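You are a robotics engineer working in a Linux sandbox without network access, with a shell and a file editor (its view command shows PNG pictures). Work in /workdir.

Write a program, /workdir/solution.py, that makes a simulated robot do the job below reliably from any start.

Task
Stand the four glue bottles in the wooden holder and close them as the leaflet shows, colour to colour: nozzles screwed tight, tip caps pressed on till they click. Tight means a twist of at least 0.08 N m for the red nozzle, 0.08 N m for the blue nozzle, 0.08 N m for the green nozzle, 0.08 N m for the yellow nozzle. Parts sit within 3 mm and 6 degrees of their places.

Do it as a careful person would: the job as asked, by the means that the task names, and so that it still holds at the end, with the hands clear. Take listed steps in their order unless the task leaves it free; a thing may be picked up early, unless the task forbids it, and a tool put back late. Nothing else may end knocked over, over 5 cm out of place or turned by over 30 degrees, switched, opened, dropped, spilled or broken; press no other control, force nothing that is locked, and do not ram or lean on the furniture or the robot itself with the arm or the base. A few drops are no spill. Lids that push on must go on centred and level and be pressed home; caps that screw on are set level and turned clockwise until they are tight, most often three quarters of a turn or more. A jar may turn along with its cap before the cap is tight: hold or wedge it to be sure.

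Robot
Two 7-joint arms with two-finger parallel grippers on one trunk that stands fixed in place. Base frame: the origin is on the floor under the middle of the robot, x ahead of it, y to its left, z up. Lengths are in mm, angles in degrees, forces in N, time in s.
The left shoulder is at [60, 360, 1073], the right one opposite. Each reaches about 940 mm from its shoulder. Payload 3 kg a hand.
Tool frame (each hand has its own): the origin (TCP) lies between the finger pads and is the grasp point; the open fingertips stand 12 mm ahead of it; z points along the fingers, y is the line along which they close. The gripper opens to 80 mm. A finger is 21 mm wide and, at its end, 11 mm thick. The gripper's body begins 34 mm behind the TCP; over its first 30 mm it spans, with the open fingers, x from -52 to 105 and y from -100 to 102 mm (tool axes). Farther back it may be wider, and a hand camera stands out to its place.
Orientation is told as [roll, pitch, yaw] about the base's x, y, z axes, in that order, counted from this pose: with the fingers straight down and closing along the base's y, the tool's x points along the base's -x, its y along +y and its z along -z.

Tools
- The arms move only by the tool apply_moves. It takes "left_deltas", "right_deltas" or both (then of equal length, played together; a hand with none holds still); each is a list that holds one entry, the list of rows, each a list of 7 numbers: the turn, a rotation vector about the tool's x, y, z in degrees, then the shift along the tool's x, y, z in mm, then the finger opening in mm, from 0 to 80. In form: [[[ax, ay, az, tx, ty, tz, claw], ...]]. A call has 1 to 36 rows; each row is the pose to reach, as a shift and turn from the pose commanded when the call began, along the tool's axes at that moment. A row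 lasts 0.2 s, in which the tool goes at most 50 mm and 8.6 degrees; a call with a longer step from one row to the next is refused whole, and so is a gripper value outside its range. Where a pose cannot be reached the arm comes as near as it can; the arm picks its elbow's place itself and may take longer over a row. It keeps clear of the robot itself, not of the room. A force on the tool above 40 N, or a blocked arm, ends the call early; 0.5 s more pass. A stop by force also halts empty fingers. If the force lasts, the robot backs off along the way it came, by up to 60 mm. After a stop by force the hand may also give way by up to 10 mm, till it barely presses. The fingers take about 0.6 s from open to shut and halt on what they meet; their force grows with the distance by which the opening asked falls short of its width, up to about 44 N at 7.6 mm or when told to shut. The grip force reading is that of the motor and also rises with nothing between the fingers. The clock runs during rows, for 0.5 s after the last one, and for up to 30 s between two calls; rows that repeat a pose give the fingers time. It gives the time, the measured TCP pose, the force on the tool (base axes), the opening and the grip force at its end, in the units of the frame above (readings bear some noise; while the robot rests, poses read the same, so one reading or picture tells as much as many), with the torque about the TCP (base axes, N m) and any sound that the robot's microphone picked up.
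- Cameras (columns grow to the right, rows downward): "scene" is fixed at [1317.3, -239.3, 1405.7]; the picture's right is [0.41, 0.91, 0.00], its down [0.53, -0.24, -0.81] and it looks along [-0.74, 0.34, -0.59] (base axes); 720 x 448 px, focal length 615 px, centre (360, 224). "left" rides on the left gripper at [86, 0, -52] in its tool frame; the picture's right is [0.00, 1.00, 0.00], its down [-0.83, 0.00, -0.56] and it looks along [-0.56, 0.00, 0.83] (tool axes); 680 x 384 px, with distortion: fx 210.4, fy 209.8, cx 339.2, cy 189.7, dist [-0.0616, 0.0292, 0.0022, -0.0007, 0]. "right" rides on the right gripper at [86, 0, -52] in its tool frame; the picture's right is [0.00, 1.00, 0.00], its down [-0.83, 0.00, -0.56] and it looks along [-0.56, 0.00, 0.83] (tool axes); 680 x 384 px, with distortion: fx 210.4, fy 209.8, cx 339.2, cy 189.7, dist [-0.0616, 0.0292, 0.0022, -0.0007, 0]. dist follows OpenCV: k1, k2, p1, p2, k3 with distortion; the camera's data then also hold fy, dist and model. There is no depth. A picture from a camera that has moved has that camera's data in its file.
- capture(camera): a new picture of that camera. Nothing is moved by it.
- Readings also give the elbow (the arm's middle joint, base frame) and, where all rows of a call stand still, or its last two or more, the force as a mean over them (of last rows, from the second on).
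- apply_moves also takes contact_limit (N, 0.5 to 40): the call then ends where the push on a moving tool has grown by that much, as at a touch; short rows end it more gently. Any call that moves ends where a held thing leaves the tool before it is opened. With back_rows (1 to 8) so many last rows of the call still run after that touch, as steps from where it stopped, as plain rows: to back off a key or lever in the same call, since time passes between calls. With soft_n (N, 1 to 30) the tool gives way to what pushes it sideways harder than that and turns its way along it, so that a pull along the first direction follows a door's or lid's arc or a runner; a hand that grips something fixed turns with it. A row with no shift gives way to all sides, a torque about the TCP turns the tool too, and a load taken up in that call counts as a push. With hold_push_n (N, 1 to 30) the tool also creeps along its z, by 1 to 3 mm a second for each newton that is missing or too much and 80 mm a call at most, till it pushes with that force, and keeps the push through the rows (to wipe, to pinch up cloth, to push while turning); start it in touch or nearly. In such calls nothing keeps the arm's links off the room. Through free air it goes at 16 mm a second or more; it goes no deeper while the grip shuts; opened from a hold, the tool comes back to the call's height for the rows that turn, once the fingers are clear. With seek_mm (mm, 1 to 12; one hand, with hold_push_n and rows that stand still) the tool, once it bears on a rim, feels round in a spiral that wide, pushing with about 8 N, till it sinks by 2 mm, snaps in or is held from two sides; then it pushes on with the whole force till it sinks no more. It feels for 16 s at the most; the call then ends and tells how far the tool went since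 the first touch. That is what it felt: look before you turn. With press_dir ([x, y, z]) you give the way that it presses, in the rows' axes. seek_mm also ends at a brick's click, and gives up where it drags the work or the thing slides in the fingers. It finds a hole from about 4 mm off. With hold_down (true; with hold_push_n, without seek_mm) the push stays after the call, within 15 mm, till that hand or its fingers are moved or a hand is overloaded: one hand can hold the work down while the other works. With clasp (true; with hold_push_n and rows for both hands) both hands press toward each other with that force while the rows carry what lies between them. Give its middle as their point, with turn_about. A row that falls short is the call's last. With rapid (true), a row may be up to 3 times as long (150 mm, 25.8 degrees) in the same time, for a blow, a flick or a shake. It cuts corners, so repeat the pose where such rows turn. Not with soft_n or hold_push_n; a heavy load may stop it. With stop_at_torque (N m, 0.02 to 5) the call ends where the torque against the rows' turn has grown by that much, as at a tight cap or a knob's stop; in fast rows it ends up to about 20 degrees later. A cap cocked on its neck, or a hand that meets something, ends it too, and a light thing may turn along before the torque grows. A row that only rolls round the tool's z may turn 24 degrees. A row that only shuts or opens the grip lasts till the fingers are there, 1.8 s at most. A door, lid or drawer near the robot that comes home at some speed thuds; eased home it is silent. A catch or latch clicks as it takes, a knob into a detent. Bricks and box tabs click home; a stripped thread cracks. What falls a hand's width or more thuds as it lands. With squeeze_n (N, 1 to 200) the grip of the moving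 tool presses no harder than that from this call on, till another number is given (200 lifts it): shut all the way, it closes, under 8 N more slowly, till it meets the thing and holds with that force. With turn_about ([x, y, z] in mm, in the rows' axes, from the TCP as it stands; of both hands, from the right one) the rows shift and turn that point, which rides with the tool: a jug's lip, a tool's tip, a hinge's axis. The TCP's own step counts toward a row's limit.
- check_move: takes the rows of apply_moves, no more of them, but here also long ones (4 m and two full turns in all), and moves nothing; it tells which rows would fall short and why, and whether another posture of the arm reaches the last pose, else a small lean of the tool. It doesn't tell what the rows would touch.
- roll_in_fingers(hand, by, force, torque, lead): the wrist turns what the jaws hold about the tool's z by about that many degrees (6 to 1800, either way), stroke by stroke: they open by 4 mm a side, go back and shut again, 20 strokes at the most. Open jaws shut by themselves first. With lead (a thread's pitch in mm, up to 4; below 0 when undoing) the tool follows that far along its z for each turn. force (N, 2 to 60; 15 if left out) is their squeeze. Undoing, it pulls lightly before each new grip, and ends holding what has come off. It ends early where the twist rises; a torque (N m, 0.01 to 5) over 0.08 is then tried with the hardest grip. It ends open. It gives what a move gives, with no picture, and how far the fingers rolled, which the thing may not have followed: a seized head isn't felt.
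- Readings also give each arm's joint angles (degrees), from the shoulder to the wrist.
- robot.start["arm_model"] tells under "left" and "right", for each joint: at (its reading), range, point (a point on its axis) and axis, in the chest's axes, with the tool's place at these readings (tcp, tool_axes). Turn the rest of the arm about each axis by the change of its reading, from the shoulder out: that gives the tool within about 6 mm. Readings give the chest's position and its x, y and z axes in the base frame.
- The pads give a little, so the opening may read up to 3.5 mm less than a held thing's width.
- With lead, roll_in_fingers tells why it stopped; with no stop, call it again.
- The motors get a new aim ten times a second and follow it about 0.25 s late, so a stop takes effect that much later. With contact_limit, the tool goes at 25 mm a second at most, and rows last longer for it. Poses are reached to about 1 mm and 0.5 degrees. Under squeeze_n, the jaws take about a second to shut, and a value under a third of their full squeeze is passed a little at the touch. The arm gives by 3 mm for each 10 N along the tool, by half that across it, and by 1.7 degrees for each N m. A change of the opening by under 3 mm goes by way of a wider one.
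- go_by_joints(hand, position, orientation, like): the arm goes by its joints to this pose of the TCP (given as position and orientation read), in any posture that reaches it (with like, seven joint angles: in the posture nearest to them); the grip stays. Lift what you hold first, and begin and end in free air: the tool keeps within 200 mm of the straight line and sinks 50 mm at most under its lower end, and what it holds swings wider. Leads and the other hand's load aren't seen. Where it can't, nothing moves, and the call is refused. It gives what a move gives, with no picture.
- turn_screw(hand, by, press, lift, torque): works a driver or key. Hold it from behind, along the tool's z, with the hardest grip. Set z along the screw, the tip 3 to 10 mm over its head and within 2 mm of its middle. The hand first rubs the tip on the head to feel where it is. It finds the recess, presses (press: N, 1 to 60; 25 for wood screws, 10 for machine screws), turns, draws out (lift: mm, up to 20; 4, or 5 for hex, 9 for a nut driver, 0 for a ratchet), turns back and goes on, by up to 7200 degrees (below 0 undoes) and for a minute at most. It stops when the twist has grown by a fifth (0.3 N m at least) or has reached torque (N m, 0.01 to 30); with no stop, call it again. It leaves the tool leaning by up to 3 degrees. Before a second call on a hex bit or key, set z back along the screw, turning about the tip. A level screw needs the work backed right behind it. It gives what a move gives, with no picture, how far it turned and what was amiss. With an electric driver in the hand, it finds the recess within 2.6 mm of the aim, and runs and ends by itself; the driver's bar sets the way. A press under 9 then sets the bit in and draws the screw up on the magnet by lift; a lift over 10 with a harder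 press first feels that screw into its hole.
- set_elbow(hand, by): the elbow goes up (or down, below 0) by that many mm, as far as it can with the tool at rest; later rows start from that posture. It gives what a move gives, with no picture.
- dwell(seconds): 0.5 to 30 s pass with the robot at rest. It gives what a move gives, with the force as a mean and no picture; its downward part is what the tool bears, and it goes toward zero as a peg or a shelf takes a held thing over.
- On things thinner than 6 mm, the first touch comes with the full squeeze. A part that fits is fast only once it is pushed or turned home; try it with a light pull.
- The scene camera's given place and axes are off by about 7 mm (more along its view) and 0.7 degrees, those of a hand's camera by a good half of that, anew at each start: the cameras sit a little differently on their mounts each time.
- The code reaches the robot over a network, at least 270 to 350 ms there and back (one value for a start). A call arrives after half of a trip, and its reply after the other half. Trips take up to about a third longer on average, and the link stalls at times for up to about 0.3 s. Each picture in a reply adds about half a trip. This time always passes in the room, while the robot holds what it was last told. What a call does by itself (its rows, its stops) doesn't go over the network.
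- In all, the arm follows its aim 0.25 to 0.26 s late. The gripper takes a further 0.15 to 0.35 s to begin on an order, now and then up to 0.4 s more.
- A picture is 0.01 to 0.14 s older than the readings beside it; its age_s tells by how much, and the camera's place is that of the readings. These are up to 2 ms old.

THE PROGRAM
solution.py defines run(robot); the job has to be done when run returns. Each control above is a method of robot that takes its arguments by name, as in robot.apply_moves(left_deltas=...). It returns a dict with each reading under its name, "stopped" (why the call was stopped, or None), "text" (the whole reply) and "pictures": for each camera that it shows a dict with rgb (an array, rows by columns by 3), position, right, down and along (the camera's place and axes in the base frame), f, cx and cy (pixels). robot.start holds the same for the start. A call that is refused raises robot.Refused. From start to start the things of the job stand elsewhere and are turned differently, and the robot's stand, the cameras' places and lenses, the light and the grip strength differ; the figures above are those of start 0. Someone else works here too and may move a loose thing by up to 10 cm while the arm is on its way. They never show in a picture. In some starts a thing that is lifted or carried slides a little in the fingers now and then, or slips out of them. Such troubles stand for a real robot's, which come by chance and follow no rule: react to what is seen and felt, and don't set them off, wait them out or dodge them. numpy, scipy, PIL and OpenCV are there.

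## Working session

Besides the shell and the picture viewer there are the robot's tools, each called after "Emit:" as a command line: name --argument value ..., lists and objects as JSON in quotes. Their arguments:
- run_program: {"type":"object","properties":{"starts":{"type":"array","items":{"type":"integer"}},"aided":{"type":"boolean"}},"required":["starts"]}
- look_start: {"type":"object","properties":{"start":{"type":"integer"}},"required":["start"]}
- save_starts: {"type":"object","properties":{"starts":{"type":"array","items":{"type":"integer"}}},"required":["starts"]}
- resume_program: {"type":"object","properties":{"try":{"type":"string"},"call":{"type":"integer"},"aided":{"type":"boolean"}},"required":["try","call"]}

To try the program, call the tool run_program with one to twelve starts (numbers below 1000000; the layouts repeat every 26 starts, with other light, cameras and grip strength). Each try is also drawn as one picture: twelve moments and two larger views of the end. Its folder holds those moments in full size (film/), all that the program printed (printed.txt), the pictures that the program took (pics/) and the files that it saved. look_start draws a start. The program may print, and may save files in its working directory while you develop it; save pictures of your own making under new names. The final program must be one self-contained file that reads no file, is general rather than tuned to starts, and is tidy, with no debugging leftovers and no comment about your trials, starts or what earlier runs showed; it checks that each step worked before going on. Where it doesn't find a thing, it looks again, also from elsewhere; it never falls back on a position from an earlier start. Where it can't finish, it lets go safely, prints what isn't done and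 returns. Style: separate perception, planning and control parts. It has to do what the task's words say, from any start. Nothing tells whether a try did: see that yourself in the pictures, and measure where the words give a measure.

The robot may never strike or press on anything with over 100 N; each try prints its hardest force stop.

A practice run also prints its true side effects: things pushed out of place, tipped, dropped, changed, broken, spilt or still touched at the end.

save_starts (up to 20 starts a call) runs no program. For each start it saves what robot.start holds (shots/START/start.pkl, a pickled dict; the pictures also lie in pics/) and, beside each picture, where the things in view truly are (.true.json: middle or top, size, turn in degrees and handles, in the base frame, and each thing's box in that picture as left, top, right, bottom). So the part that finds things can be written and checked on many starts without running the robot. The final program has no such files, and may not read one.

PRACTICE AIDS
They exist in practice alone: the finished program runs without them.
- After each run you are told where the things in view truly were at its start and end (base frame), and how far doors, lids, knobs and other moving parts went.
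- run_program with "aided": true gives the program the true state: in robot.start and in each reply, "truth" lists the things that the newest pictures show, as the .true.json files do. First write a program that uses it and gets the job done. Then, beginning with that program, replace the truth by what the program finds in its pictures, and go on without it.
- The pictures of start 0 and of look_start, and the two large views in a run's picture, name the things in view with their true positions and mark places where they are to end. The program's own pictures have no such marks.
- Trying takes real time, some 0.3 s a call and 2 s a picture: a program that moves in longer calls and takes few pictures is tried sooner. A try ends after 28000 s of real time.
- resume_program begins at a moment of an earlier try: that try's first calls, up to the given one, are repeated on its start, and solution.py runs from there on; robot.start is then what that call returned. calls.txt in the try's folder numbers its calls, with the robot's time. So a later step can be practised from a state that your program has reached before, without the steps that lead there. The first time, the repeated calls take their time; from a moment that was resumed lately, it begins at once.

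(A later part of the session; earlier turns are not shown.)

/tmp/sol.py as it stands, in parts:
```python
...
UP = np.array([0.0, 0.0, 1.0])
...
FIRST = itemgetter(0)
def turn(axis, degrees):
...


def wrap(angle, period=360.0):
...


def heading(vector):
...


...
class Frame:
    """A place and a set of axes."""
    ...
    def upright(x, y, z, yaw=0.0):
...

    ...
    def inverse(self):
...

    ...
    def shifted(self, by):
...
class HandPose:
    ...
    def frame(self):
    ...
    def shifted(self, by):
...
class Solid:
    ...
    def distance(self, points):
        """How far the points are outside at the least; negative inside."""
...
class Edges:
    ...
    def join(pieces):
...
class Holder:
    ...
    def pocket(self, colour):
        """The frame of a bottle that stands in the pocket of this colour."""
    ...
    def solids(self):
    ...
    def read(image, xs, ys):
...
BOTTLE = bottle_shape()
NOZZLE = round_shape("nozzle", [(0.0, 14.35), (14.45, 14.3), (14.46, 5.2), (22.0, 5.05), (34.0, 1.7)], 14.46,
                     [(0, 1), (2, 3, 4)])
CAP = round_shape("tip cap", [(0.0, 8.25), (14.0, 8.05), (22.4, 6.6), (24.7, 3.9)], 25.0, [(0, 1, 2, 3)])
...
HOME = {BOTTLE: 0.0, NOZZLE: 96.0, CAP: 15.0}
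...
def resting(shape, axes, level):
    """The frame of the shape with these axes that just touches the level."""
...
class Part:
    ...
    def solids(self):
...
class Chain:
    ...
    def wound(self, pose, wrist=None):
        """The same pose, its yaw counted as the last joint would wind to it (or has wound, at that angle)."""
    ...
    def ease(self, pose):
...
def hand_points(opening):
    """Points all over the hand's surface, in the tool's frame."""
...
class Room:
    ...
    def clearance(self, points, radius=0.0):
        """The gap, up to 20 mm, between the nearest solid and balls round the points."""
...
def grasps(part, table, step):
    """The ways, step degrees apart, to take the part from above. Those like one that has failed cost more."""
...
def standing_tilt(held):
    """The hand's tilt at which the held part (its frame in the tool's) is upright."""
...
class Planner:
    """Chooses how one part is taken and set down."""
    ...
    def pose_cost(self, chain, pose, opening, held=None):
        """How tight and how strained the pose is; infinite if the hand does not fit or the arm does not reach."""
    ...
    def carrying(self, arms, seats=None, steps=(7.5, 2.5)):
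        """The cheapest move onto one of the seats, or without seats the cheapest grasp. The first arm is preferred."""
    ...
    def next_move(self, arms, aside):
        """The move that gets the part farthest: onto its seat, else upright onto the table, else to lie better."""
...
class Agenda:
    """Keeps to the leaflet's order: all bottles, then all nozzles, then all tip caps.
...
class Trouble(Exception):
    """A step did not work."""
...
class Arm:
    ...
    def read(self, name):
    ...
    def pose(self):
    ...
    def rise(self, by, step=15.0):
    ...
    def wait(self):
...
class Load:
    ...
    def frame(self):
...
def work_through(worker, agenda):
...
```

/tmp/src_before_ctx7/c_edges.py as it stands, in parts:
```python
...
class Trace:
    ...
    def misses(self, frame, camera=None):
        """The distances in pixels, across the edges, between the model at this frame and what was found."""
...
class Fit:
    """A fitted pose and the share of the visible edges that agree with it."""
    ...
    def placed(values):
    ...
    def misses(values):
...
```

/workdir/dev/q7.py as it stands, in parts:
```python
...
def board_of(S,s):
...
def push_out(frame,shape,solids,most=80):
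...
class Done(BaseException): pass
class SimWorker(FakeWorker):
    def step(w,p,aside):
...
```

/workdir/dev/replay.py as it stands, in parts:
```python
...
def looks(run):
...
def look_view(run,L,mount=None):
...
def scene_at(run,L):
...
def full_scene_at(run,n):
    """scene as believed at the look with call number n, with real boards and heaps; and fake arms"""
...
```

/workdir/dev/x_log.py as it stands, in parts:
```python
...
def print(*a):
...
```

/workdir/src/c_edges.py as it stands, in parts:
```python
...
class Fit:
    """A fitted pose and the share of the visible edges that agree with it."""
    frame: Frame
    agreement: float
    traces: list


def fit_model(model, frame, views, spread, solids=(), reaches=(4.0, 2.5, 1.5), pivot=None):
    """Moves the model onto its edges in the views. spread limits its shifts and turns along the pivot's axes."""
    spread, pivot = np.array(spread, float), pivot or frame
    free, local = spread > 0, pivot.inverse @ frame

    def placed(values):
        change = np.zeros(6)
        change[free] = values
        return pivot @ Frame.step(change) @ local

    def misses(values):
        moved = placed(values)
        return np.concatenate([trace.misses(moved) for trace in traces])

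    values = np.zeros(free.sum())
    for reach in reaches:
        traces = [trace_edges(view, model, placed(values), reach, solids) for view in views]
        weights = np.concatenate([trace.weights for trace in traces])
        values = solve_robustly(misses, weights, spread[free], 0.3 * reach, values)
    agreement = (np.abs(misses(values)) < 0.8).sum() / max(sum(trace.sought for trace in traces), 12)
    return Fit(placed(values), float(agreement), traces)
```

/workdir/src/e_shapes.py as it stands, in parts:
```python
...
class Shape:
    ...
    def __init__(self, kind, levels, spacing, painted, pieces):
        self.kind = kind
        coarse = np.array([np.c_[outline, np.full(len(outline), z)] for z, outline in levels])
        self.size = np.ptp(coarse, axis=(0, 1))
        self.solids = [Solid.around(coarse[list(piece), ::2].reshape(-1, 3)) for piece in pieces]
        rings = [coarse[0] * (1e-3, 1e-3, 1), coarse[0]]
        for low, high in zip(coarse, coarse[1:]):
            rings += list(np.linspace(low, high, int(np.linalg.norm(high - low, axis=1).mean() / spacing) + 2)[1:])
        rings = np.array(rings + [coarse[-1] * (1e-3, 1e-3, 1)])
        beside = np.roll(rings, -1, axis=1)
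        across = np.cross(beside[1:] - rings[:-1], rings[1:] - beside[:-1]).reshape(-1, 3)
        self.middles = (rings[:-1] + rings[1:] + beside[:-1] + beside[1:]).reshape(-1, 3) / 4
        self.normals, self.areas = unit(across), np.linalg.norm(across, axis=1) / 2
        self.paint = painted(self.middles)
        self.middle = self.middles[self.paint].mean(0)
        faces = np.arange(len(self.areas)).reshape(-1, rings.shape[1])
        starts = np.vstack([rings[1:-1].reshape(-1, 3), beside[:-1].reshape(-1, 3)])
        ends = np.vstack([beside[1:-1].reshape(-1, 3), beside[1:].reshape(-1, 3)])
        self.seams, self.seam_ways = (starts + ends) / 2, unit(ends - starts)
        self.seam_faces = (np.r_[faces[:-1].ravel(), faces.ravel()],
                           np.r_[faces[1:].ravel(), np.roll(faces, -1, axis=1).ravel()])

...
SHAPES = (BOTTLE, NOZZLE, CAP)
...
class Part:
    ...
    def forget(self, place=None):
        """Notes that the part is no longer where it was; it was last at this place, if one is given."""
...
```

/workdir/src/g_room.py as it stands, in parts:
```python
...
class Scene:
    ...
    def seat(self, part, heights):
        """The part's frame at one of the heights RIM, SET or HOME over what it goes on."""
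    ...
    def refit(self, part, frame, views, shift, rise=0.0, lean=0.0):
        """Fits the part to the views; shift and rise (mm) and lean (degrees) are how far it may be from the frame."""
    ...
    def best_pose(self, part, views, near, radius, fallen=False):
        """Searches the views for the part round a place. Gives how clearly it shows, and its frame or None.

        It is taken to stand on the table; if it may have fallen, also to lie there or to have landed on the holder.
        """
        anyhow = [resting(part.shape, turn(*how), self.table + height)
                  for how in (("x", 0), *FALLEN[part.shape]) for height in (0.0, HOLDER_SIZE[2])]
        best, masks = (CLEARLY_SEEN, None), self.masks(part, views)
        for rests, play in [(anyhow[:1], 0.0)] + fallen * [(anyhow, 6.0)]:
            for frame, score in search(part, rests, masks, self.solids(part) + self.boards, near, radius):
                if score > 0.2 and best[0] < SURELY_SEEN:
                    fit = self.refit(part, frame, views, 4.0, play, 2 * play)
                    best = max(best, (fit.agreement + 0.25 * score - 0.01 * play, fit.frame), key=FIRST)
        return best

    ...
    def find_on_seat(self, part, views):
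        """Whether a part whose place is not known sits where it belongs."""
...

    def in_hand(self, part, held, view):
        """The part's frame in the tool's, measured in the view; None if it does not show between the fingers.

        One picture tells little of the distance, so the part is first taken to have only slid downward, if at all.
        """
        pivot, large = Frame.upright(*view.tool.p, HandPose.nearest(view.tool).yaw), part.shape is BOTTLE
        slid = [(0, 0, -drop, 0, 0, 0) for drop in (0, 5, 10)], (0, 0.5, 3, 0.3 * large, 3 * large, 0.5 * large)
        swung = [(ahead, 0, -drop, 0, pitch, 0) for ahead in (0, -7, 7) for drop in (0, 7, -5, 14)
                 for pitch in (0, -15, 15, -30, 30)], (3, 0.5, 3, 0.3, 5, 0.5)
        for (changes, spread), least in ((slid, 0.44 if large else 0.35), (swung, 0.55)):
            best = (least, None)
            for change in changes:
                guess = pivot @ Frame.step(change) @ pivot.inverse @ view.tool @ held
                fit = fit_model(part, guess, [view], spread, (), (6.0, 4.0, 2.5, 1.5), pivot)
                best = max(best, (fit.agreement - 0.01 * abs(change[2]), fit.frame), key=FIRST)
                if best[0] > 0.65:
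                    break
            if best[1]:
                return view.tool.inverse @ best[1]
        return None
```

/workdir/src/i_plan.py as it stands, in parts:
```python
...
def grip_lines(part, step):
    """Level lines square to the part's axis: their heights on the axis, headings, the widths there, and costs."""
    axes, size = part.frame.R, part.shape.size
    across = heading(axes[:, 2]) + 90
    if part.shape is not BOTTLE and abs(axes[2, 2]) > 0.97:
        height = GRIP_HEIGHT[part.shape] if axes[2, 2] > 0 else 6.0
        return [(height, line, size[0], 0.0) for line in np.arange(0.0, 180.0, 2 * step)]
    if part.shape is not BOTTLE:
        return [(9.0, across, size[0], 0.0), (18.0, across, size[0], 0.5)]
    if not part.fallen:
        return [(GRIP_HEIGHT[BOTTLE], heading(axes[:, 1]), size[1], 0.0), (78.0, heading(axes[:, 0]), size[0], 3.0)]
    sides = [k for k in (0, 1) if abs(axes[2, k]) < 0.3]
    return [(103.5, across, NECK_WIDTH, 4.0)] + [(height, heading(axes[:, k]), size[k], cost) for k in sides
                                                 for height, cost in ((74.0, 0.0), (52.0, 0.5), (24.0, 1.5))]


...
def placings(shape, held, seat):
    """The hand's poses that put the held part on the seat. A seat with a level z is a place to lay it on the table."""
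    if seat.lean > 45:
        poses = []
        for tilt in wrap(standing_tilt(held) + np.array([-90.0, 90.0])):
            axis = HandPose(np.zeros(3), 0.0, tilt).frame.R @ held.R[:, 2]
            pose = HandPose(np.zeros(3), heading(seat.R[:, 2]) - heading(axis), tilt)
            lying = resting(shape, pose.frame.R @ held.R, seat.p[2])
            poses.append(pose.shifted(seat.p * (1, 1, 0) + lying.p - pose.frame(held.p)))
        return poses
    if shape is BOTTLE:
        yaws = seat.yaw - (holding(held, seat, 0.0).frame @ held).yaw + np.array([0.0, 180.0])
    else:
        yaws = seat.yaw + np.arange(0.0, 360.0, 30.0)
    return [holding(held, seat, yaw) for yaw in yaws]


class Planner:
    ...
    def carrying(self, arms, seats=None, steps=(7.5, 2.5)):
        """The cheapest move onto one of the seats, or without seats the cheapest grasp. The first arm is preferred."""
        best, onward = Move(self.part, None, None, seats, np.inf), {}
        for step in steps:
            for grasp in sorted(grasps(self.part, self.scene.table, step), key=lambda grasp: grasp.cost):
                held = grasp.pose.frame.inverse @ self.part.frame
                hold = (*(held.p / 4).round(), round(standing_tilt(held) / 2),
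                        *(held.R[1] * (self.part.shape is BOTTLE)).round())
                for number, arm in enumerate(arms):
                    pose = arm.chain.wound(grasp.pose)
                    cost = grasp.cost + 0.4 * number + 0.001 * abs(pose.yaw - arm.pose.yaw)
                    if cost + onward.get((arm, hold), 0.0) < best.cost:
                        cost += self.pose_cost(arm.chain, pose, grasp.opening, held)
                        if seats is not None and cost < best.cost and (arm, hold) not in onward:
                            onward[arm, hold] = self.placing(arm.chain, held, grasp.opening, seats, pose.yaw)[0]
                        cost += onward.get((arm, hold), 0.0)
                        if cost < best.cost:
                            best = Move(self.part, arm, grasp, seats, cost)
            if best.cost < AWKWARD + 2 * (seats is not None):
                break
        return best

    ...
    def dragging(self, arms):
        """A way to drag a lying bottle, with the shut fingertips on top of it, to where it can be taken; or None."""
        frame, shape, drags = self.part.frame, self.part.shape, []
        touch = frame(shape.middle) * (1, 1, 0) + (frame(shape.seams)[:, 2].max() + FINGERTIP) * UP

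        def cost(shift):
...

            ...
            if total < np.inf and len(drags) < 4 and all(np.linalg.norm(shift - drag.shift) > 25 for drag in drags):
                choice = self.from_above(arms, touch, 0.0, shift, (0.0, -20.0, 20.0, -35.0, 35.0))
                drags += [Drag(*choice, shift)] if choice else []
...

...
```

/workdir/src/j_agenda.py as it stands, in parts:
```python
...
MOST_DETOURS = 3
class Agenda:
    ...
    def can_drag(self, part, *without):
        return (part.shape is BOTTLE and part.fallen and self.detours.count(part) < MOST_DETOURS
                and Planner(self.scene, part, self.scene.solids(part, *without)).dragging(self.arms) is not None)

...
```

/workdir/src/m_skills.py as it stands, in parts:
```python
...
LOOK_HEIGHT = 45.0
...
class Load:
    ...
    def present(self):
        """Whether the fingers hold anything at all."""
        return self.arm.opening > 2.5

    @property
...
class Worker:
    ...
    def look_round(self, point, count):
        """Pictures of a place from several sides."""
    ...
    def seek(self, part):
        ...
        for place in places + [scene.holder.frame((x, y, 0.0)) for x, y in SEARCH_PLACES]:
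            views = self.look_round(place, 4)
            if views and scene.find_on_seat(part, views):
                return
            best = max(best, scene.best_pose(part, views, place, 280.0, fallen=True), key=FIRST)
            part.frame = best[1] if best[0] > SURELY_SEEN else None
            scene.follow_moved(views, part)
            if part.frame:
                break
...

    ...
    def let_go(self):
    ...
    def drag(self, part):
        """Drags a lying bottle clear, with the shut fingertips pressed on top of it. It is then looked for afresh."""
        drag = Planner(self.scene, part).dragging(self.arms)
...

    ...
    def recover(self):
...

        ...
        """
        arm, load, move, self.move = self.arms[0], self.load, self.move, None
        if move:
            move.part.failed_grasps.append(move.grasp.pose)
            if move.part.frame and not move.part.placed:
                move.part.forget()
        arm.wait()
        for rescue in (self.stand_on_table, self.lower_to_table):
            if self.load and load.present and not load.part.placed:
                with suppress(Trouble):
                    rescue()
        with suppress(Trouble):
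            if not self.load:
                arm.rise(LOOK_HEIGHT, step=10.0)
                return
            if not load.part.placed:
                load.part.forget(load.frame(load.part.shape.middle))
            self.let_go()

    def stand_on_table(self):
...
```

```bash
cd /workdir; n=$(grep -n "DROP yellow" runs/030_start22/log.txt | head -1 | cut -d: -f1); sed -n "$((n-3)),$((n+22))p" runs/030_start22/log.txt | cut -c1-170; cd dev; cat mont.py; python3 - <<'E'
from replay import *
LL=looks('030_start22')
sel=[L for L in LL if 173<L['n']<196]
ims=[cv2.imread(L['file']) for L in sel[:4]]
cv2.imwrite('/tmp/m.png',np.vstack([np.hstack(ims[:2]),np.hstack(ims[2:4])]))
E
```

```text
#169    jaws 0.00 -> None | [489.3 240.6 756.1] F[-0.3  0.   0.2] op27.8 gf26.9   
#170    took yellow nozzle M 1.8 left GH[489.9 242.4 756.8]y255t-22.5w29 seat F[660.6 159.6 849.7]y89l0.0
#170 > set_on t=370.4
#173 DROP yellow nozzle 2 F[661.  159.2 869.4]y26l0.3
#174    jaws 34.7 -> None | [660.8 158.3 886.1] F[ 0.5 -0.6  0.3] op34.9 gf0.0   
#175    jaws 0.00 -> None | [660.9 158.3 886.1] F[0.6 0.4 0.1] op8.1 gf26.9   
#175 PRINT Setback: dropped on purpose.
#175 > recover t=378.9
#177 > put_down t=381.6
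#177 > lower_to_table t=381.6
#179    !! go_by_joints t 385.0 None stopped (left hand): the held thing left the tool; the commanded pose is now the measured one
#180    jaws 44.0 -> None | [669.9  95.4 910.8] F[ 0.2  0.5 -1.1] op43.8 gf0.0   
#181 > seek yellow nozzle t=388.4
#184    look left [600.7 124.7 939.9] q [ 25.  18.  -2. 113.   0.  53.  -0.]
#188    look left [741.7  77.7 929.3] q [  21.   40.    2.   83.   -3.   53. -169.]
#191    look left [693.3 165.5 949.4] q [ 18.  27.  -0. 100.  -6.  54. -87.]
#194    look left [627.   32.2 929.2] q [ 30.  27.  -1. 102.   7.  51.  81.]
#194    refit yellow bottle F[660.6 159.6 747.7]y89l0.0 1.20 0.00 -> fit F[659.9 162.5 747.7]y91l0.0 a0.15 n348 TRUE 662 143 750 y-90 t56 
#194    refit yellow nozzle F[660.6 159.6 849.7]y89l0.0 0.50 3.0 -> fit F[660.4 159.1 852.2]y89l0.0 a0.09 n270 TRUE 662 89 814 y14 t56 
#194    is_seated yellow nozzle -> False TRUE 662 89 814 y14 t56 
#194    find_on_seat yellow nozzle -> False TRUE 662 89 814 y14 t56 
#194    refit yellow nozzle F[850.6 182.3 739.7]y-8l0.0 4.0 0.00 0.00 -> fit F[848.5 183.4 739.7]y-8l0.0 a0.16 n181 TRUE 662 89 814 y14 t56 
#194    refit yellow nozzle F[820.3 178.8 739.7]y48l0.0 4.0 0.00 0.00 -> fit F[821.6 182.7 739.7]y48l0.0 a0.23 n197 TRUE 662 89 814 y14 t56 
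#194    refit yellow nozzle F[824.  194.1 739.7]y3l0.0 4.0 0.00 0.00 -> fit F[822.8 194.6 739.7]y3l0.0 a0.20 n193 TRUE 662 89 814 y14 t56 
#194    refit yellow nozzle F[853.7 174.5 753.7]y16l91.9 4.0 6.0 12.0 -> fit F[848.3 176.  748.4]y8l90.4 a0.28 n158 TRUE 662 89 814 y14 t56 
#194    refit yellow nozzle F[821.4 181.7 805.9]y-83l131.5 4.0 6.0 12.0 -> fit F[824.8 182.4 800.7]y-85l134.0 a0.22 n126 TRUE 662 89 814 y14 t56 
import sys, cv2, numpy as np
def mont(files, out, cols=2, scale=1.0):
    ims=[cv2.imread(f) if isinstance(f,str) else f for f in files]
    ims=[cv2.resize(i,None,fx=scale,fy=scale,interpolation=cv2.INTER_CUBIC if scale>1 else cv2.INTER_AREA) for i in ims]
    h=max(i.shape[0] for i in ims); w=max(i.shape[1] for i in ims)
    rows=(len(ims)+cols-1)//cols
    M=np.zeros((rows*h,cols*w,3),np.uint8)
    for k,i in enumerate(ims):
        r,c=divmod(k,cols); M[r*h:r*h+i.shape[0],c*w:c*w+i.shape[1]]=i
    cv2.imwrite(out,M)
if __name__=='__main__':
    mont(sys.argv[4:],sys.argv[1],int(sys.argv[2]),float(sys.argv[3]))
```

View /tmp/m.png

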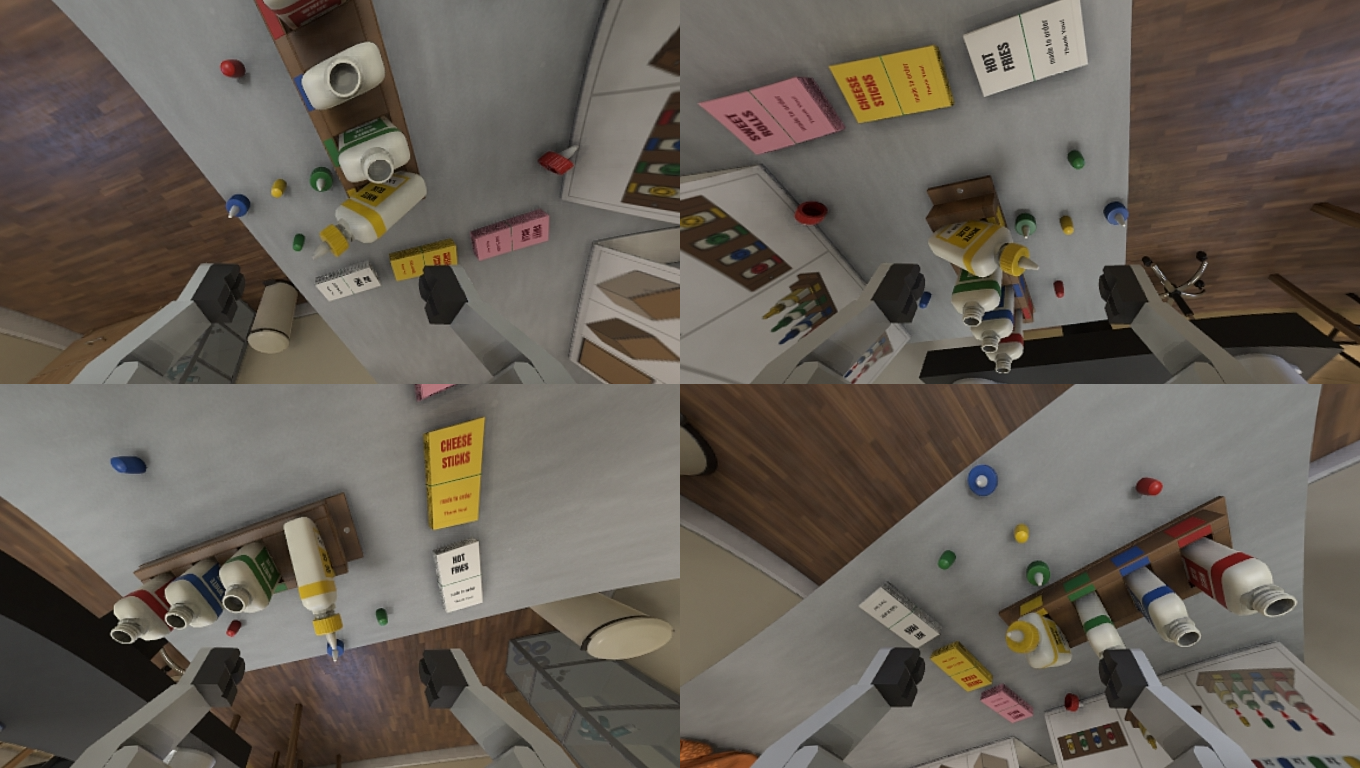

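```bash
cd /workdir/dev; cat > r2.py <<'E'
from replay import *
np.set_printoptions(precision=1,suppress=True,linewidth=200)
run,n,shape,col=sys.argv[1],int(sys.argv[2]),dict(n=NOZZLE,c=CAP,b=BOTTLE)[sys.argv[3]],sys.argv[4]
S,arms=full_scene_at(run,n)
p=S.parts[shape,col]; print(p.frame.p,p.frame.R[:,2],p.frame.lean,S.holder.frame.inverse(p.frame.p))
pl=Planner(S,p)
t=time.time(); m=pl.carrying(arms); print('grasp',m.cost,m.grasp and (m.grasp.pose.p,m.grasp.pose.yaw,m.grasp.pose.tilt),time.time()-t)
for g in grasps(p,S.table,15):
    pts=g.pose.frame(hand_points(g.opening)); held=g.pose.frame.inverse@p.frame; hand=hand_points(g.opening)
    print(g.pose.p,round(g.pose.yaw),g.pose.tilt,'room %.1f'%pl.room.clearance(pts),'table %.1f'%(pts[:,2].min()-S.table),'held %.1f'%min(s.distance(held.inverse(hand[hand[:,2]>-70])).min() for s in shape.solids),[round(a.chain.ease(a.chain.wound(g.pose))) for a in arms],[round(float(pl.pose_cost(a.chain,a.chain.wound(g.pose),g.opening,held)),1) for a in arms],'stand',round(standing_tilt(held)))
t=time.time(); m=pl.next_move(arms,False); print('next',m and (m.cost,m.grasp.pose.tilt,m.seats[0].p,m.seats[0].lean),time.time()-t)
E
python3 r2.py 030_start9 165 n blue; sed -n '/^#157 /,$p' ../runs/030_start9/log.txt | grep "^#[0-9]* >\|PRINT\|best_pose blue" | head -24 | cut -c1-150
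```

```text
[733.3 -24.8 754.6] [-0.9  0.4  0. ] 88.17654408102523 [118.4 -85.   14.7]
grasp inf None 0.20030856132507324
[724.9 -21.6 757.3] 159 -30.0 room -6.4 table 2.5 held 7.6 [-90, -90] [inf, inf] stand -118
[724.9 -21.6 756.3] 159 -15.0 room -9.4 table 2.5 held 7.6 [-90, 17] [inf, inf] stand -103
[724.9 -21.6 754.9] 159 0.0 room -14.4 table 3.0 held 7.8 [25, 30] [inf, inf] stand -88
[724.9 -21.6 756.3] 159 15.0 room -14.4 table 2.5 held 7.6 [25, 32] [inf, inf] stand -73
[724.9 -21.6 757.3] 159 30.0 room -2.3 table 2.5 held 7.6 [4, 27] [inf, inf] stand -58
[724.9 -21.6 757.3] 159 45.0 room -14.7 table 2.5 held 7.5 [1, 32] [inf, inf] stand -43
[724.9 -21.6 757.3] 339 -30.0 room -4.9 table 2.5 held 7.6 [4, 18] [inf, inf] stand 58
[724.9 -21.6 756.3] 339 -15.0 room -14.6 table 2.5 held 7.6 [25, 32] [inf, inf] stand 73
[724.9 -21.6 754.9] 339 0.0 room -14.7 table 3.0 held 7.8 [25, 30] [inf, inf] stand 88
[724.9 -21.6 756.3] 339 15.0 room -6.9 table 2.5 held 7.6 [-90, 17] [inf, inf] stand 103
[724.9 -21.6 757.3] 339 30.0 room -6.4 table 2.5 held 7.6 [-90, -90] [inf, inf] stand 118
[724.9 -21.6 757.3] 339 45.0 room -4.6 table 2.5 held 7.6 [-90, -90] [inf, inf] stand 133
[716.5 -18.3 757.3] 159 -30.0 room -3.0 table 2.5 held 7.6 [-90, -90] [inf, inf] stand -118
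[716.5 -18.3 756.3] 159 -15.0 room -14.7 table 2.5 held 7.6 [-90, 21] [inf, inf] stand -103
[716.5 -18.3 755.2] 159 0.0 room -14.6 table 3.3 held 7.9 [28, 32] [inf, inf] stand -88
[716.5 -18.3 756.3] 159 15.0 room -13.1 table 2.5 held 7.5 [23, 31] [inf, inf] stand -73
[716.5 -18.3 757.3] 159 30.0 room -10.3 table 2.5 held 7.6 [3, 27] [inf, inf] stand -58
[716.5 -18.3 757.3] 159 45.0 room -14.3 table 2.5 held 7.6 [1, 32] [inf, inf] stand -43
[716.5 -18.3 757.3] 339 -30.0 room -13.4 table 2.5 held 7.6 [3, 16] [inf, inf] stand 58
[716.5 -18.3 756.3] 339 -15.0 room -13.4 table 2.5 held 7.5 [23, 31] [inf, inf] stand 73
[716.5 -18.3 755.2] 339 0.0 room -14.2 table 3.3 held 7.9 [28, 32] [inf, inf] stand 88
[716.5 -18.3 756.3] 339 15.0 room -13.5 table 2.5 held 7.6 [-90, 21] [inf, inf] stand 103
[716.5 -18.3 757.3] 339 30.0 room -9.7 table 2.5 held 7.6 [-90, -90] [inf, inf] stand 118
[716.5 -18.3 757.3] 339 45.0 room -8.8 table 2.5 held 7.6 [-90, -90] [inf, inf] stand 133
next None 0.3713037967681885
#157    best_pose blue nozzle [625.   18.2 932.3] 280.0 -> (0.84,F[733.3 -24.8 754.6]y-116l88.2) TRUE 736 -26 737 y-110 t90 [1.6s]
#157 > assemble green nozzle t=382.5
#161 > grip right green nozzle GH[812.3 -71.4 756.4]y-0t-15.0w29 t=403.1
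#165 > set_on t=412.3
#173 > screw_tight green nozzle t=425.6
#183 > assemble yellow nozzle t=498.9
#187 > grip right yellow nozzle GH[538.3 270.7 756.4]y75t-7.5w29 t=513.1
#191 > set_on t=522.1
#194 PRINT Setback: dropped on purpose.
#194 > recover t=528.1
#197 > seek yellow nozzle t=533.3
#212 > assemble yellow nozzle t=562.2
#216 > grip left yellow nozzle GH[538.3 271.4 757. ]y-75t22.5w29 t=583.3
#220 > set_on t=592.5
#229 > screw_tight yellow nozzle t=607.7
#239 > assemble blue nozzle t=680.1
#239 PRINT Setback: there is no way to grasp the blue nozzle.
#239 > recover t=680.1
#241 > seek blue nozzle t=690.7
#254    best_pose blue nozzle [733.3 -24.8 754.6] 280.0 -> (0.98,F[719.5 -20.1 755.6]y71l90.5) TRUE 736 -26 737 y-110 t90 [1.3s]
#254 > assemble blue nozzle t=714.2
#254 PRINT Setback: there is no way to grasp the blue nozzle.
#254 > recover t=714.2
#256 > seek blue nozzle t=747.9
```

```bash
cd /workdir; cat > dev/sub.py <<'E'
def sub(f,a,b):
    f='/workdir/src/'+f; s=open(f).read(); assert s.count(a)==1,(f,a,s.count(a)); open(f,'w').write(s.replace(a,b))
E
cd dev; python3 - <<'E'
from sub import sub
sub('m_skills.py','''        """Whether the fingers hold anything at all."""
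        return self.arm.opening > 2.5
''','''        """Whether the fingers carry it at all. A bottle that has slid may still hang by its neck."""
        return self.gripped or self.part.shape is BOTTLE and self.arm.opening > 2.5
''')
sub('m_skills.py','''        arm, load, move, self.move = self.arms[0], self.load, self.move, None
        if move:
            move.part.failed_grasps.append(move.grasp.pose)
            if move.part.frame and not move.part.placed:
                move.part.forget()
        arm.wait()
        for rescue in (self.stand_on_table, self.lower_to_table):
            if self.load and load.present and not load.part.placed:
                with suppress(Trouble):
                    rescue()
        with suppress(Trouble):
            if not self.load:
                arm.rise(LOOK_HEIGHT, step=10.0)
                return
            if not load.part.placed:
                load.part.forget(load.frame(load.part.shape.middle))
            self.let_go()
''','''        arm, load, move, self.move = self.arms[0], self.load, self.move, None
        arm.wait()
        for rescue in (self.stand_on_table, self.lower_to_table):
            if self.load and load.present and not load.part.placed:
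                with suppress(Trouble):
                    rescue()
        if self.load and not load.part.placed:
            load.part.forget(load.frame(load.part.shape.middle))
        with suppress(Trouble):
            if self.load:
                self.let_go()
            else:
                arm.rise(LOOK_HEIGHT, step=10.0)
        if move:
            move.part.failed_grasps.append(move.grasp.pose)
            if move.part.frame and not move.part.placed:
                move.part.forget()
''')
sub('m_skills.py','"""Drags a lying bottle clear,','"""Drags a part clear,')
sub('c_edges.py','''    """A fitted pose and the share of the visible edges that agree with it."""
    frame: Frame
    agreement: float
    traces: list
''','''    """A fitted pose, the number of its edge points in sight, and the share of them that agree with it."""
    frame: Frame
    sought: int
    agreement: float
    traces: list
''')
sub('c_edges.py','''    agreement = (np.abs(misses(values)) < 0.8).sum() / max(sum(trace.sought for trace in traces), 12)
    return Fit(placed(values), float(agreement), traces)
''','''    sought = sum(trace.sought for trace in traces)
    return Fit(placed(values), sought, float((np.abs(misses(values)) < 0.8).sum() / max(sought, 12)), traces)
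''')
sub('g_room.py','''                    fit = self.refit(part, frame, views, 4.0, play, 2 * play)
                    best = max(best, (fit.agreement + 0.25 * score - 0.01 * play, fit.frame), key=FIRST)
''','''                    either_way = play and part.shape is not BOTTLE
                    for guess in (frame, frame @ part.shape.end_for_end) if either_way else (frame,):
                        fit = self.refit(part, guess, views, 4.0, play, 2 * play)
                        best = max(best, (fit.agreement + 0.25 * score - 0.01 * play, fit.frame), key=FIRST)
''')
sub('e_shapes.py','''        self.middle = self.middles[self.paint].mean(0)
''','''        self.middle = self.middles[self.paint].mean(0)
        self.end_for_end = Frame(2 * self.middle[2] * UP, turn("x", 180))
''')
sub('g_room.py','''    def in_hand(self''','''    def check_stacks(self, views):
        """Forgets the places of a bottle and the parts on it if the views show that it has left its pocket."""
        for colour in self.holder.order:
            stack = [self.parts[shape, colour] for shape in SHAPES if self.parts[shape, colour].placed]
            fit = self.refit(stack[0], stack[0].frame, views, 1.2) if stack else None
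            if fit and fit.sought > 150 and fit.agreement < 0.3:
                for part in stack:
                    part.forget()

    def in_hand(self''')
sub('m_skills.py','''            views = self.look_round(place, 4)
            if views and scene.find_on_seat(part, views):
                return
''','''            views = self.look_round(place, 4)
            if not views:
                continue
            scene.check_stacks(views)
            if scene.find_on_seat(part, views):
                return
''')
sub('i_plan.py','''    """Level lines square to the part's axis: their heights on the axis, headings, the widths there, and costs."""''',
'''    """Level lines through the part's axis: their heights on the axis, headings, the widths there, and costs."""''')
sub('i_plan.py','''        return [(9.0, across, size[0], 0.0), (18.0, across, size[0], 0.5)]
''','''        lengthwise = [(size[2] / 2, across - 90, size[2], 3.0)] * (abs(axes[2, 2]) < 0.2)
        return [(9.0, across, size[0], 0.0), (18.0, across, size[0], 0.5), *lengthwise]
''')
sub('i_plan.py','''    if seat.lean > 45:
        poses = []
        for tilt in wrap(standing_tilt(held) + np.array([-90.0, 90.0])):
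''','''    lengthwise = abs(held.R[1, 2]) > 0.7
    if seat.lean > 45:
        poses = []
        for tilt in (0.0, -25.0, 25.0) if lengthwise else wrap(standing_tilt(held) + np.array([-90.0, 90.0])):
''')
sub('i_plan.py','''        return poses
    if shape is BOTTLE:''','''        return poses
    if lengthwise:
        return []
    if shape is BOTTLE:''')
sub('i_plan.py','''                hold = (*(held.p / 4).round(), round(standing_tilt(held) / 2),
                        *(held.R[1] * (self.part.shape is BOTTLE)).round())''','''                hold = (*(held.p / 4).round(), *(30 * held.R[:, 2]).round(),
                        *(held.R[1] * (self.part.shape is BOTTLE)).round())''')
sub('i_plan.py','"""A way to drag a lying bottle, with','"""A way to drag the part, with')
sub('i_plan.py','(0.0, -20.0, 20.0, -35.0, 35.0))','(0.0, -20.0, 20.0, -35.0, 35.0, 48.0))')
sub('j_agenda.py','''        return (part.shape is BOTTLE and part.fallen and self.detours.count(part) < MOST_DETOURS''',
'''        return ((part.fallen or part.shape is not BOTTLE) and self.detours.count(part) < MOST_DETOURS''')
E
cat > r3.py <<'E'
from replay import *
np.set_printoptions(precision=1,suppress=True,linewidth=200)
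def one(job):
    run,n,name=job
    LL=looks(run); k=[i for i,L in enumerate(LL) if L['n']==n][0]; four=LL[k-3:k+1]
    four=[L for L in four if L['hand']==LL[k]['hand']]
    S=scene_at(run,LL[k]); p=[p for p in S.parts.values() if str(p)==name][0]; p.frame=None
    V=[look_view(run,L) for L in four]
    T=[t for L in four for t in L['truth'] if t['name']==name]
    if not T: return f'{job} unseen'
    t=T[0]; sc,f=S.best_pose(p,V,np.array([*t['centre'][:2],740]),280,True)
    if f is None: return f'{job} NONE true {t["centre"]} t{t["tilt"]}'
    err=f((0,0,p.shape.size[2]/2))-np.array(t['centre'])
    return f'{job} {sc:.2f} err {err} lean {f.lean:.0f} true {t["tilt"]}'
jobs=[]
for run in sys.argv[1:]:
    for l in open(f'/workdir/runs/{run}/log.txt'):
        m=re.match(r'#(\d+) +best_pose (\w+ (?:nozzle|tip cap)) .* 280.0 -> .*TRUE (\S+) (\S+) (\S+) y\S+ t(\d+)',l)
        if m and (int(m[6])>10 or int(m[5])>745) and int(m[5])>700: jobs.append((run,int(m[1]),m[2]))
from multiprocessing import Pool
with Pool(2) as P:
    for r in P.imap(one,jobs): print(r)
E
python3 r3.py 030_start9 030_start22 | grep -v "yellow nozzle.*t56"; python3 r2.py 030_start9 255 n blue | tail -1;  python3 r2.py 030_start22 200 n red | tail -1
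```

```text
('030_start9', 157, 'blue nozzle') 1.12 err [-0.1  0.4  1. ] lean 91 true 90
('030_start9', 254, 'blue nozzle') 0.98 err [-0.5  0.2  1.4] lean 91 true 90
('030_start9', 269, 'blue nozzle') 1.03 err [-0.3  0.2  1.4] lean 90 true 90
('030_start9', 284, 'blue nozzle') 0.96 err [-0.3  0.2  1.5] lean 90 true 90
('030_start9', 299, 'blue nozzle') 1.00 err [-0.1  0.2  1.3] lean 90 true 90
('030_start9', 314, 'blue nozzle') 0.98 err [-0.5  0.1  1. ] lean 90 true 90
('030_start9', 329, 'blue nozzle') 0.96 err [-0.4  0.1  1.3] lean 91 true 90
('030_start9', 359, 'red tip cap') 1.18 err [-0.4  0.3  0.3] lean 1 true 0
('030_start9', 415, 'red tip cap') 1.11 err [-0.3 -0.1  0.4] lean 2 true 0
('030_start9', 430, 'red tip cap') 1.17 err [-0.5 -0.2  0.9] lean 2 true 0
('030_start9', 445, 'red tip cap') 1.11 err [-0.5 -0.1  0.6] lean 1 true 0
('030_start22', 148, 'red nozzle') 0.86 err [ 0.1 -0.   0.8] lean 90 true 90
('030_start22', 162, 'red nozzle') 1.07 err [-0.1 -0.7  0.5] lean 91 true 90
('030_start22', 264, 'yellow nozzle') 0.57 err [ 88.2 -27.3 -52.9] lean 136 true 56
('030_start22', 335, 'yellow nozzle') 0.59 err [186.5  53.9 -83.3] lean 0 true 56
('030_start22', 524, 'yellow nozzle') 1.02 err [0.3 0.  0.3] lean 90 true 90
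('030_start22', 539, 'yellow nozzle') 1.10 err [ 0.4 -0.   0.1] lean 90 true 90
('030_start22', 554, 'yellow nozzle') 1.12 err [ 0.4 -0.4  0.2] lean 90 true 90
('030_start22', 569, 'yellow nozzle') 1.10 err [ 0.3 -0.   0.3] lean 90 true 90
('030_start22', 584, 'yellow nozzle') 1.06 err [ 0.2 -0.1  0.2] lean 90 true 90
('030_start22', 601, 'red nozzle') 0.98 err [ 0.2 -0.1  0.2] lean 90 true 90
('030_start22', 616, 'red nozzle') 0.95 err [ 0.4 -0.2  0.7] lean 90 true 90
[725.1 360.  755. ] [-0.5  0.8 -0. ] 91.43226557291737 [160.5 200.   15.2]Traceback (most recent call last):
  File "/workdir/dev/r2.py", line 5, in <module>
    p=S.parts[shape,col]; print(p.frame.p,p.frame.R[:,2],p.frame.lean,S.holder.frame.inverse(p.frame.p))
                                ^^^^^^^^^
AttributeError: 'NoneType' object has no attribute 'p'
Traceback (most recent call last):
  File "/workdir/dev/r2.py", line 7, in <module>
    t=time.time(); m=pl.carrying(arms); print('grasp',m.cost,m.grasp and (m.grasp.pose.p,m.grasp.pose.yaw,m.grasp.pose.tilt),time.time()-t)
                     ~~~~~~~~~~~^^^^^^
  File "/tmp/sol.py", line 1364, in carrying
    for grasp in sorted(grasps(self.part, self.scene.table, step), key=lambda grasp: grasp.cost):
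                 ~~~~~~^^^^^^^^^^^^^^^^^^^^^^^^^^^^^^^^^^^^^^^^^^^^^^^^^^^^^^^^^^^^^^^^^^^^^^^^^
  File "/tmp/sol.py", line 1270, in grasps
    for (height, line, width, cost), side, tilt in itertools.product(grip_lines(part, step), (-90, 90), tilts):
                                                                     ~~~~~~~~~~^^^^^^^^^^^^
  File "/tmp/sol.py", line 1258, in grip_lines
    lengthwise = [(size[2] / 2, across - 90, size[2], 3.0)] * (abs(axes[2, 2]) < 0.2)
                 ~~~~~~~~~~~~~~~~~~~~~~~~~~~~~~~~~~~~~~~~~~~^~~~~~~~~~~~~~~~~~~~~~~~~
TypeError: can't multiply sequence by non-int of type 'numpy.bool'
```

```bash
cd /workdir/dev; python3 - <<'E'
from sub import sub
sub('i_plan.py','''        lengthwise = [(size[2] / 2, across - 90, size[2], 3.0)] * (abs(axes[2, 2]) < 0.2)
''','''        lengthwise = [(size[2] / 2, across - 90, size[2], 3.0)] if abs(axes[2, 2]) < 0.2 else []
''')
E
cat q7.py
```

```text
"""offline: a bottle drops near its place; can the agenda get it into its pocket?"""
from p13 import *
def board_of(S,s):
    T=truth(s); t=T.get('glue bottle leaflet'); H=S.holder.frame
    if t: F=Frame.upright(*t['centre'][:2],740,t['yaw'] if abs(wrap(t['yaw']-H.yaw))<20 else H.yaw).shifted(0); v=-101
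    else: F=H; v=240
    return Solid.around(F([(u,v+z*.57+w,z) for u in (-300,500) for z in (0,400) for w in (0,6)])).down_to(740)
def push_out(frame,shape,solids,most=80):
    for _ in range(most):
        pts=frame(shape.seams[::3]); d=[(s.distance(pts).min(),s) for s in solids]; g,s=min(d,key=FIRST)
        if g>0.3: return frame
        p=pts[s.distance(pts).argmin()]; side=np.abs(s.normals[:,2])<0.8; n=s.normals[side][(s.normals[side]@frame(shape.middle)+s.offsets[side]).argmax()]
        frame=frame.shifted(unit(n*(1,1,0))*1.5)
    return None
def sample_drop(k):
    rng=np.random.default_rng(k); s=k%26; w=SimWorker(s); S=w.scene; S.boards=[board_of(S,s)]
    B=[p for p in S.parts.values() if p.shape is BOTTLE]
    if any(p.frame is None for p in S.parts.values()): 
        for key in [k_ for k_,p in S.parts.items() if p.frame is None]:
            p=S.parts[key]; p.frame=Frame.upright(*S.holder.frame((-200+30*p.stage,-190,0))); 
    i=rng.integers(4)
    for p in B[:i]: p.frame=S.seat(p,HOME); p.placed=p.done=True
    p=B[i]; o=p.frame
    while True:
        edge=rng.random()<0.25; th=o.yaw+(0 if edge else 90)+180*rng.integers(2)+rng.normal()*35
        R=turn('z',th+rng.normal()*20+90)@turn('x',90)@turn('z',90*edge); f=resting(BOTTLE,R,740.)
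        c=o.p+turn('z',th)[:,0]*rng.uniform(45,110); f=f.shifted((c-f((0,0,53)))*(1,1,0))
        f=push_out(f,BOTTLE,S.holder.solids+S.boards+[x for b in B if b is not p for x in b.solids])
        if f is None: continue
        u,v,_=S.holder.frame.inverse(f((0,0,53)))
        if u>-225 and v>-205: break
    p.frame=f
    for q in S.parts.values():
        if q.shape is not BOTTLE and min(x.distance(q.frame(q.shape.seams)).min() for x in p.solids)<0:
            q.frame=push_out(q.frame,q.shape,[x.down_to(740) for x in p.solids]) or q.frame
            q.frame=q.frame.shifted(unit((q.frame.p-f((0,0,53)))*(1,1,0))*rng.uniform(0,30))
    return w,p,edge
class Done(BaseException): pass
class SimWorker(FakeWorker):
    def step(w,p,aside):
        S=w.scene; pl=Planner(S,p); m=pl.next_move(w.arms,aside)
        if m is None: w.o.append(f'NONE[{p.colour[0]}{p.shape.kind[0]}]'); raise Trouble('x')
        held=m.grasp.pose.frame.inverse@p.frame
        _,seat,pose=pl.placing(m.arm.chain,held,m.grasp.opening,m.seats,m.grasp.pose.yaw)
        kind='lay' if seat.lean>45 else 'stand' if S.on_table(seat) else 'seat'
        w.o.append(f"{'ASIDE-'*aside}{kind}[{p.colour[0]}{p.shape.kind[0]} w{m.grasp.width:.0f} c{m.cost:.0f}]")
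        p.frame=pose.frame@held if kind=='lay' else seat; p.placed=p.done=kind=='seat'
    def move_aside(w,p): w.step(p,True)
    def drag(w,p):
        d=Planner(w.scene,p).dragging(w.arms)
        if d is None: w.o.append('NODRAG'); raise Trouble('x')
        w.o.append(f'DRAG{np.linalg.norm(d.shift):.0f}t{d.pose.tilt:.0f}'); p.frame=p.frame.shifted(d.shift)
    def assemble(w,p):
        if p.shape is not BOTTLE: raise Done()
        for _ in range(4):
            if not p.placed: w.step(p,False)
        if not p.placed: raise Trouble('x')
        if p is w.target: raise Done()
def one(k):
    w,p,edge=sample_drop(k); w.target=p; t=time.time(); sol.print=lambda *a:None; sol.MOST_SETBACKS=1; sol.FAILURES=(Trouble,)
    H=w.scene.holder.frame; where=f"{'edge' if edge else 'flat'} uv{H.inverse(p.frame((0,0,53)))[:2].round()} a{wrap(heading(p.frame.R[:,2])-H.yaw):.0f}"
    try: work_through(w,Agenda(w.scene,w.arms))
    except Done: pass
    return ' '.join(['OK  ' if p.done else 'FAIL',str(k),where,*w.o,'%.0fs'%(time.time()-t)])
if __name__=='__main__':
    from multiprocessing import Pool
    ks=range(int(sys.argv[1]),int(sys.argv[2])) if len(sys.argv)==3 else map(int,sys.argv[1].split(','))
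    with Pool(2) as P:
        for r in P.imap(one,ks): print(r,flush=True)
```

```bash
cd /workdir/dev; cat > r4.py <<'E'
"""offline: a small part lies somewhere round the full holder"""
from q7 import *
import q7
def sample_small(k):
    rng=np.random.default_rng(k); s=k%26; w=SimWorker(s); S=w.scene; S.boards=[board_of(S,s)]; H=S.holder.frame
    for p in S.parts.values():
        if p.frame is None: p.frame=Frame.upright(*H((-200+30*p.stage,-190,0)))
    shape=SHAPES[1+k%2]; i=rng.integers(4); P=list(S.parts.values()); n=4*SHAPES.index(shape)+i
    for p in P[:n]: p.frame=S.seat(p,HOME); p.placed=p.done=True
    p=P[n]
    while True:
        f=resting(shape,turn('z',rng.uniform(0,360))@turn('y',90),740.)
        f=f.shifted((H((rng.uniform(-200,200),rng.choice([-1,1])*rng.uniform(40,200),0))-f(shape.middle))*(1,1,0))
        f=push_out(f,shape,S.solids(p)+S.boards)
        if f is not None: break
    p.frame=f; return w,p
def assemble(w,p):
    if p is not w.target:
        if p.stage>w.target.stage: raise Done()
        p.frame=w.scene.seat(p,HOME); p.placed=p.done=True; return
    for _ in range(4):
        if not p.placed: w.step(p,False)
    if not p.placed: raise Trouble('x')
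    raise Done()
SimWorker.assemble=assemble
def one(k):
    w,p=sample_small(k); w.target=p; t=time.time(); sol.print=lambda *a:None; sol.MOST_SETBACKS=1; sol.FAILURES=(Trouble,)
    H=w.scene.holder.frame; c=p.frame(p.shape.middle); where=f"{p.shape.kind} xy{c[:2].round()} uv{H.inverse(c)[:2].round()} a{wrap(heading(p.frame.R[:,2])-H.yaw):.0f}"
    try: work_through(w,Agenda(w.scene,w.arms))
    except Done: pass
    return ' '.join(['OK  ' if p.done else 'FAIL',str(k),where,*w.o,'%.0fs'%(time.time()-t)])
if __name__=='__main__':
    from multiprocessing import Pool
    ks=range(int(sys.argv[1]),int(sys.argv[2])) if len(sys.argv)==3 else map(int,sys.argv[1].split(','))
    with Pool(2) as P:
        for r in P.imap(one,ks): print(r,flush=True)
E
timeout 570 python3 r4.py 0 40 2>&1 | cut -c1-200
```

```text
OK   0 tip cap xy[480. 106.] uv[-184.   47.] a97 seat[bt w16 c5] 5s
```

```bash
cd /workdir/dev; sed -i 's/P=list(S.parts.values());/P=sorted(S.parts.values(),key=lambda p:p.stage);/' r4.py; sed -i 's/P.imap(one,ks)/P.imap_unordered(one,ks)/' r4.py; timeout 300 python3 r4.py 0 40 2>&1 | cut -c1-200
```

```text
OK   0 nozzle xy[480. 102.] uv[-184.   43.] a97 seat[yn w29 c6] 6s
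```

```bash
cd /workdir/dev; cat > r5.py <<'E'
from r4 import *
import faulthandler; faulthandler.dump_traceback_later(45,exit=True)
import cProfile
print(one(int(sys.argv[1])))
E
python3 r5.py 1 2>&1 | tail -20 | cut -c1-150
```

```text
Timeout (0:00:45)!
Thread 0x00007f17244b1780 (most recent call first):
  File "/tmp/sol.py", line 1215 in clearance
  File "/tmp/sol.py", line 1331 in pose_cost
  File "/tmp/sol.py", line 1356 in placing
  File "/tmp/sol.py", line 1374 in carrying
  File "/tmp/sol.py", line 1480 in lying_seats
  File "/tmp/sol.py", line 1390 in choices
  File "/tmp/sol.py", line 1392 in <genexpr>
  File "/tmp/sol.py", line 1393 in <genexpr>
  File "/tmp/sol.py", line 1393 in next_move
  File "/tmp/sol.py", line 1568 in can_move
  File "/tmp/sol.py", line 1611 in next_step
  File "/tmp/sol.py", line 2195 in work_through
  File "/workdir/dev/r4.py", line 29 in one
  File "/workdir/dev/r5.py", line 4 in <module>
```

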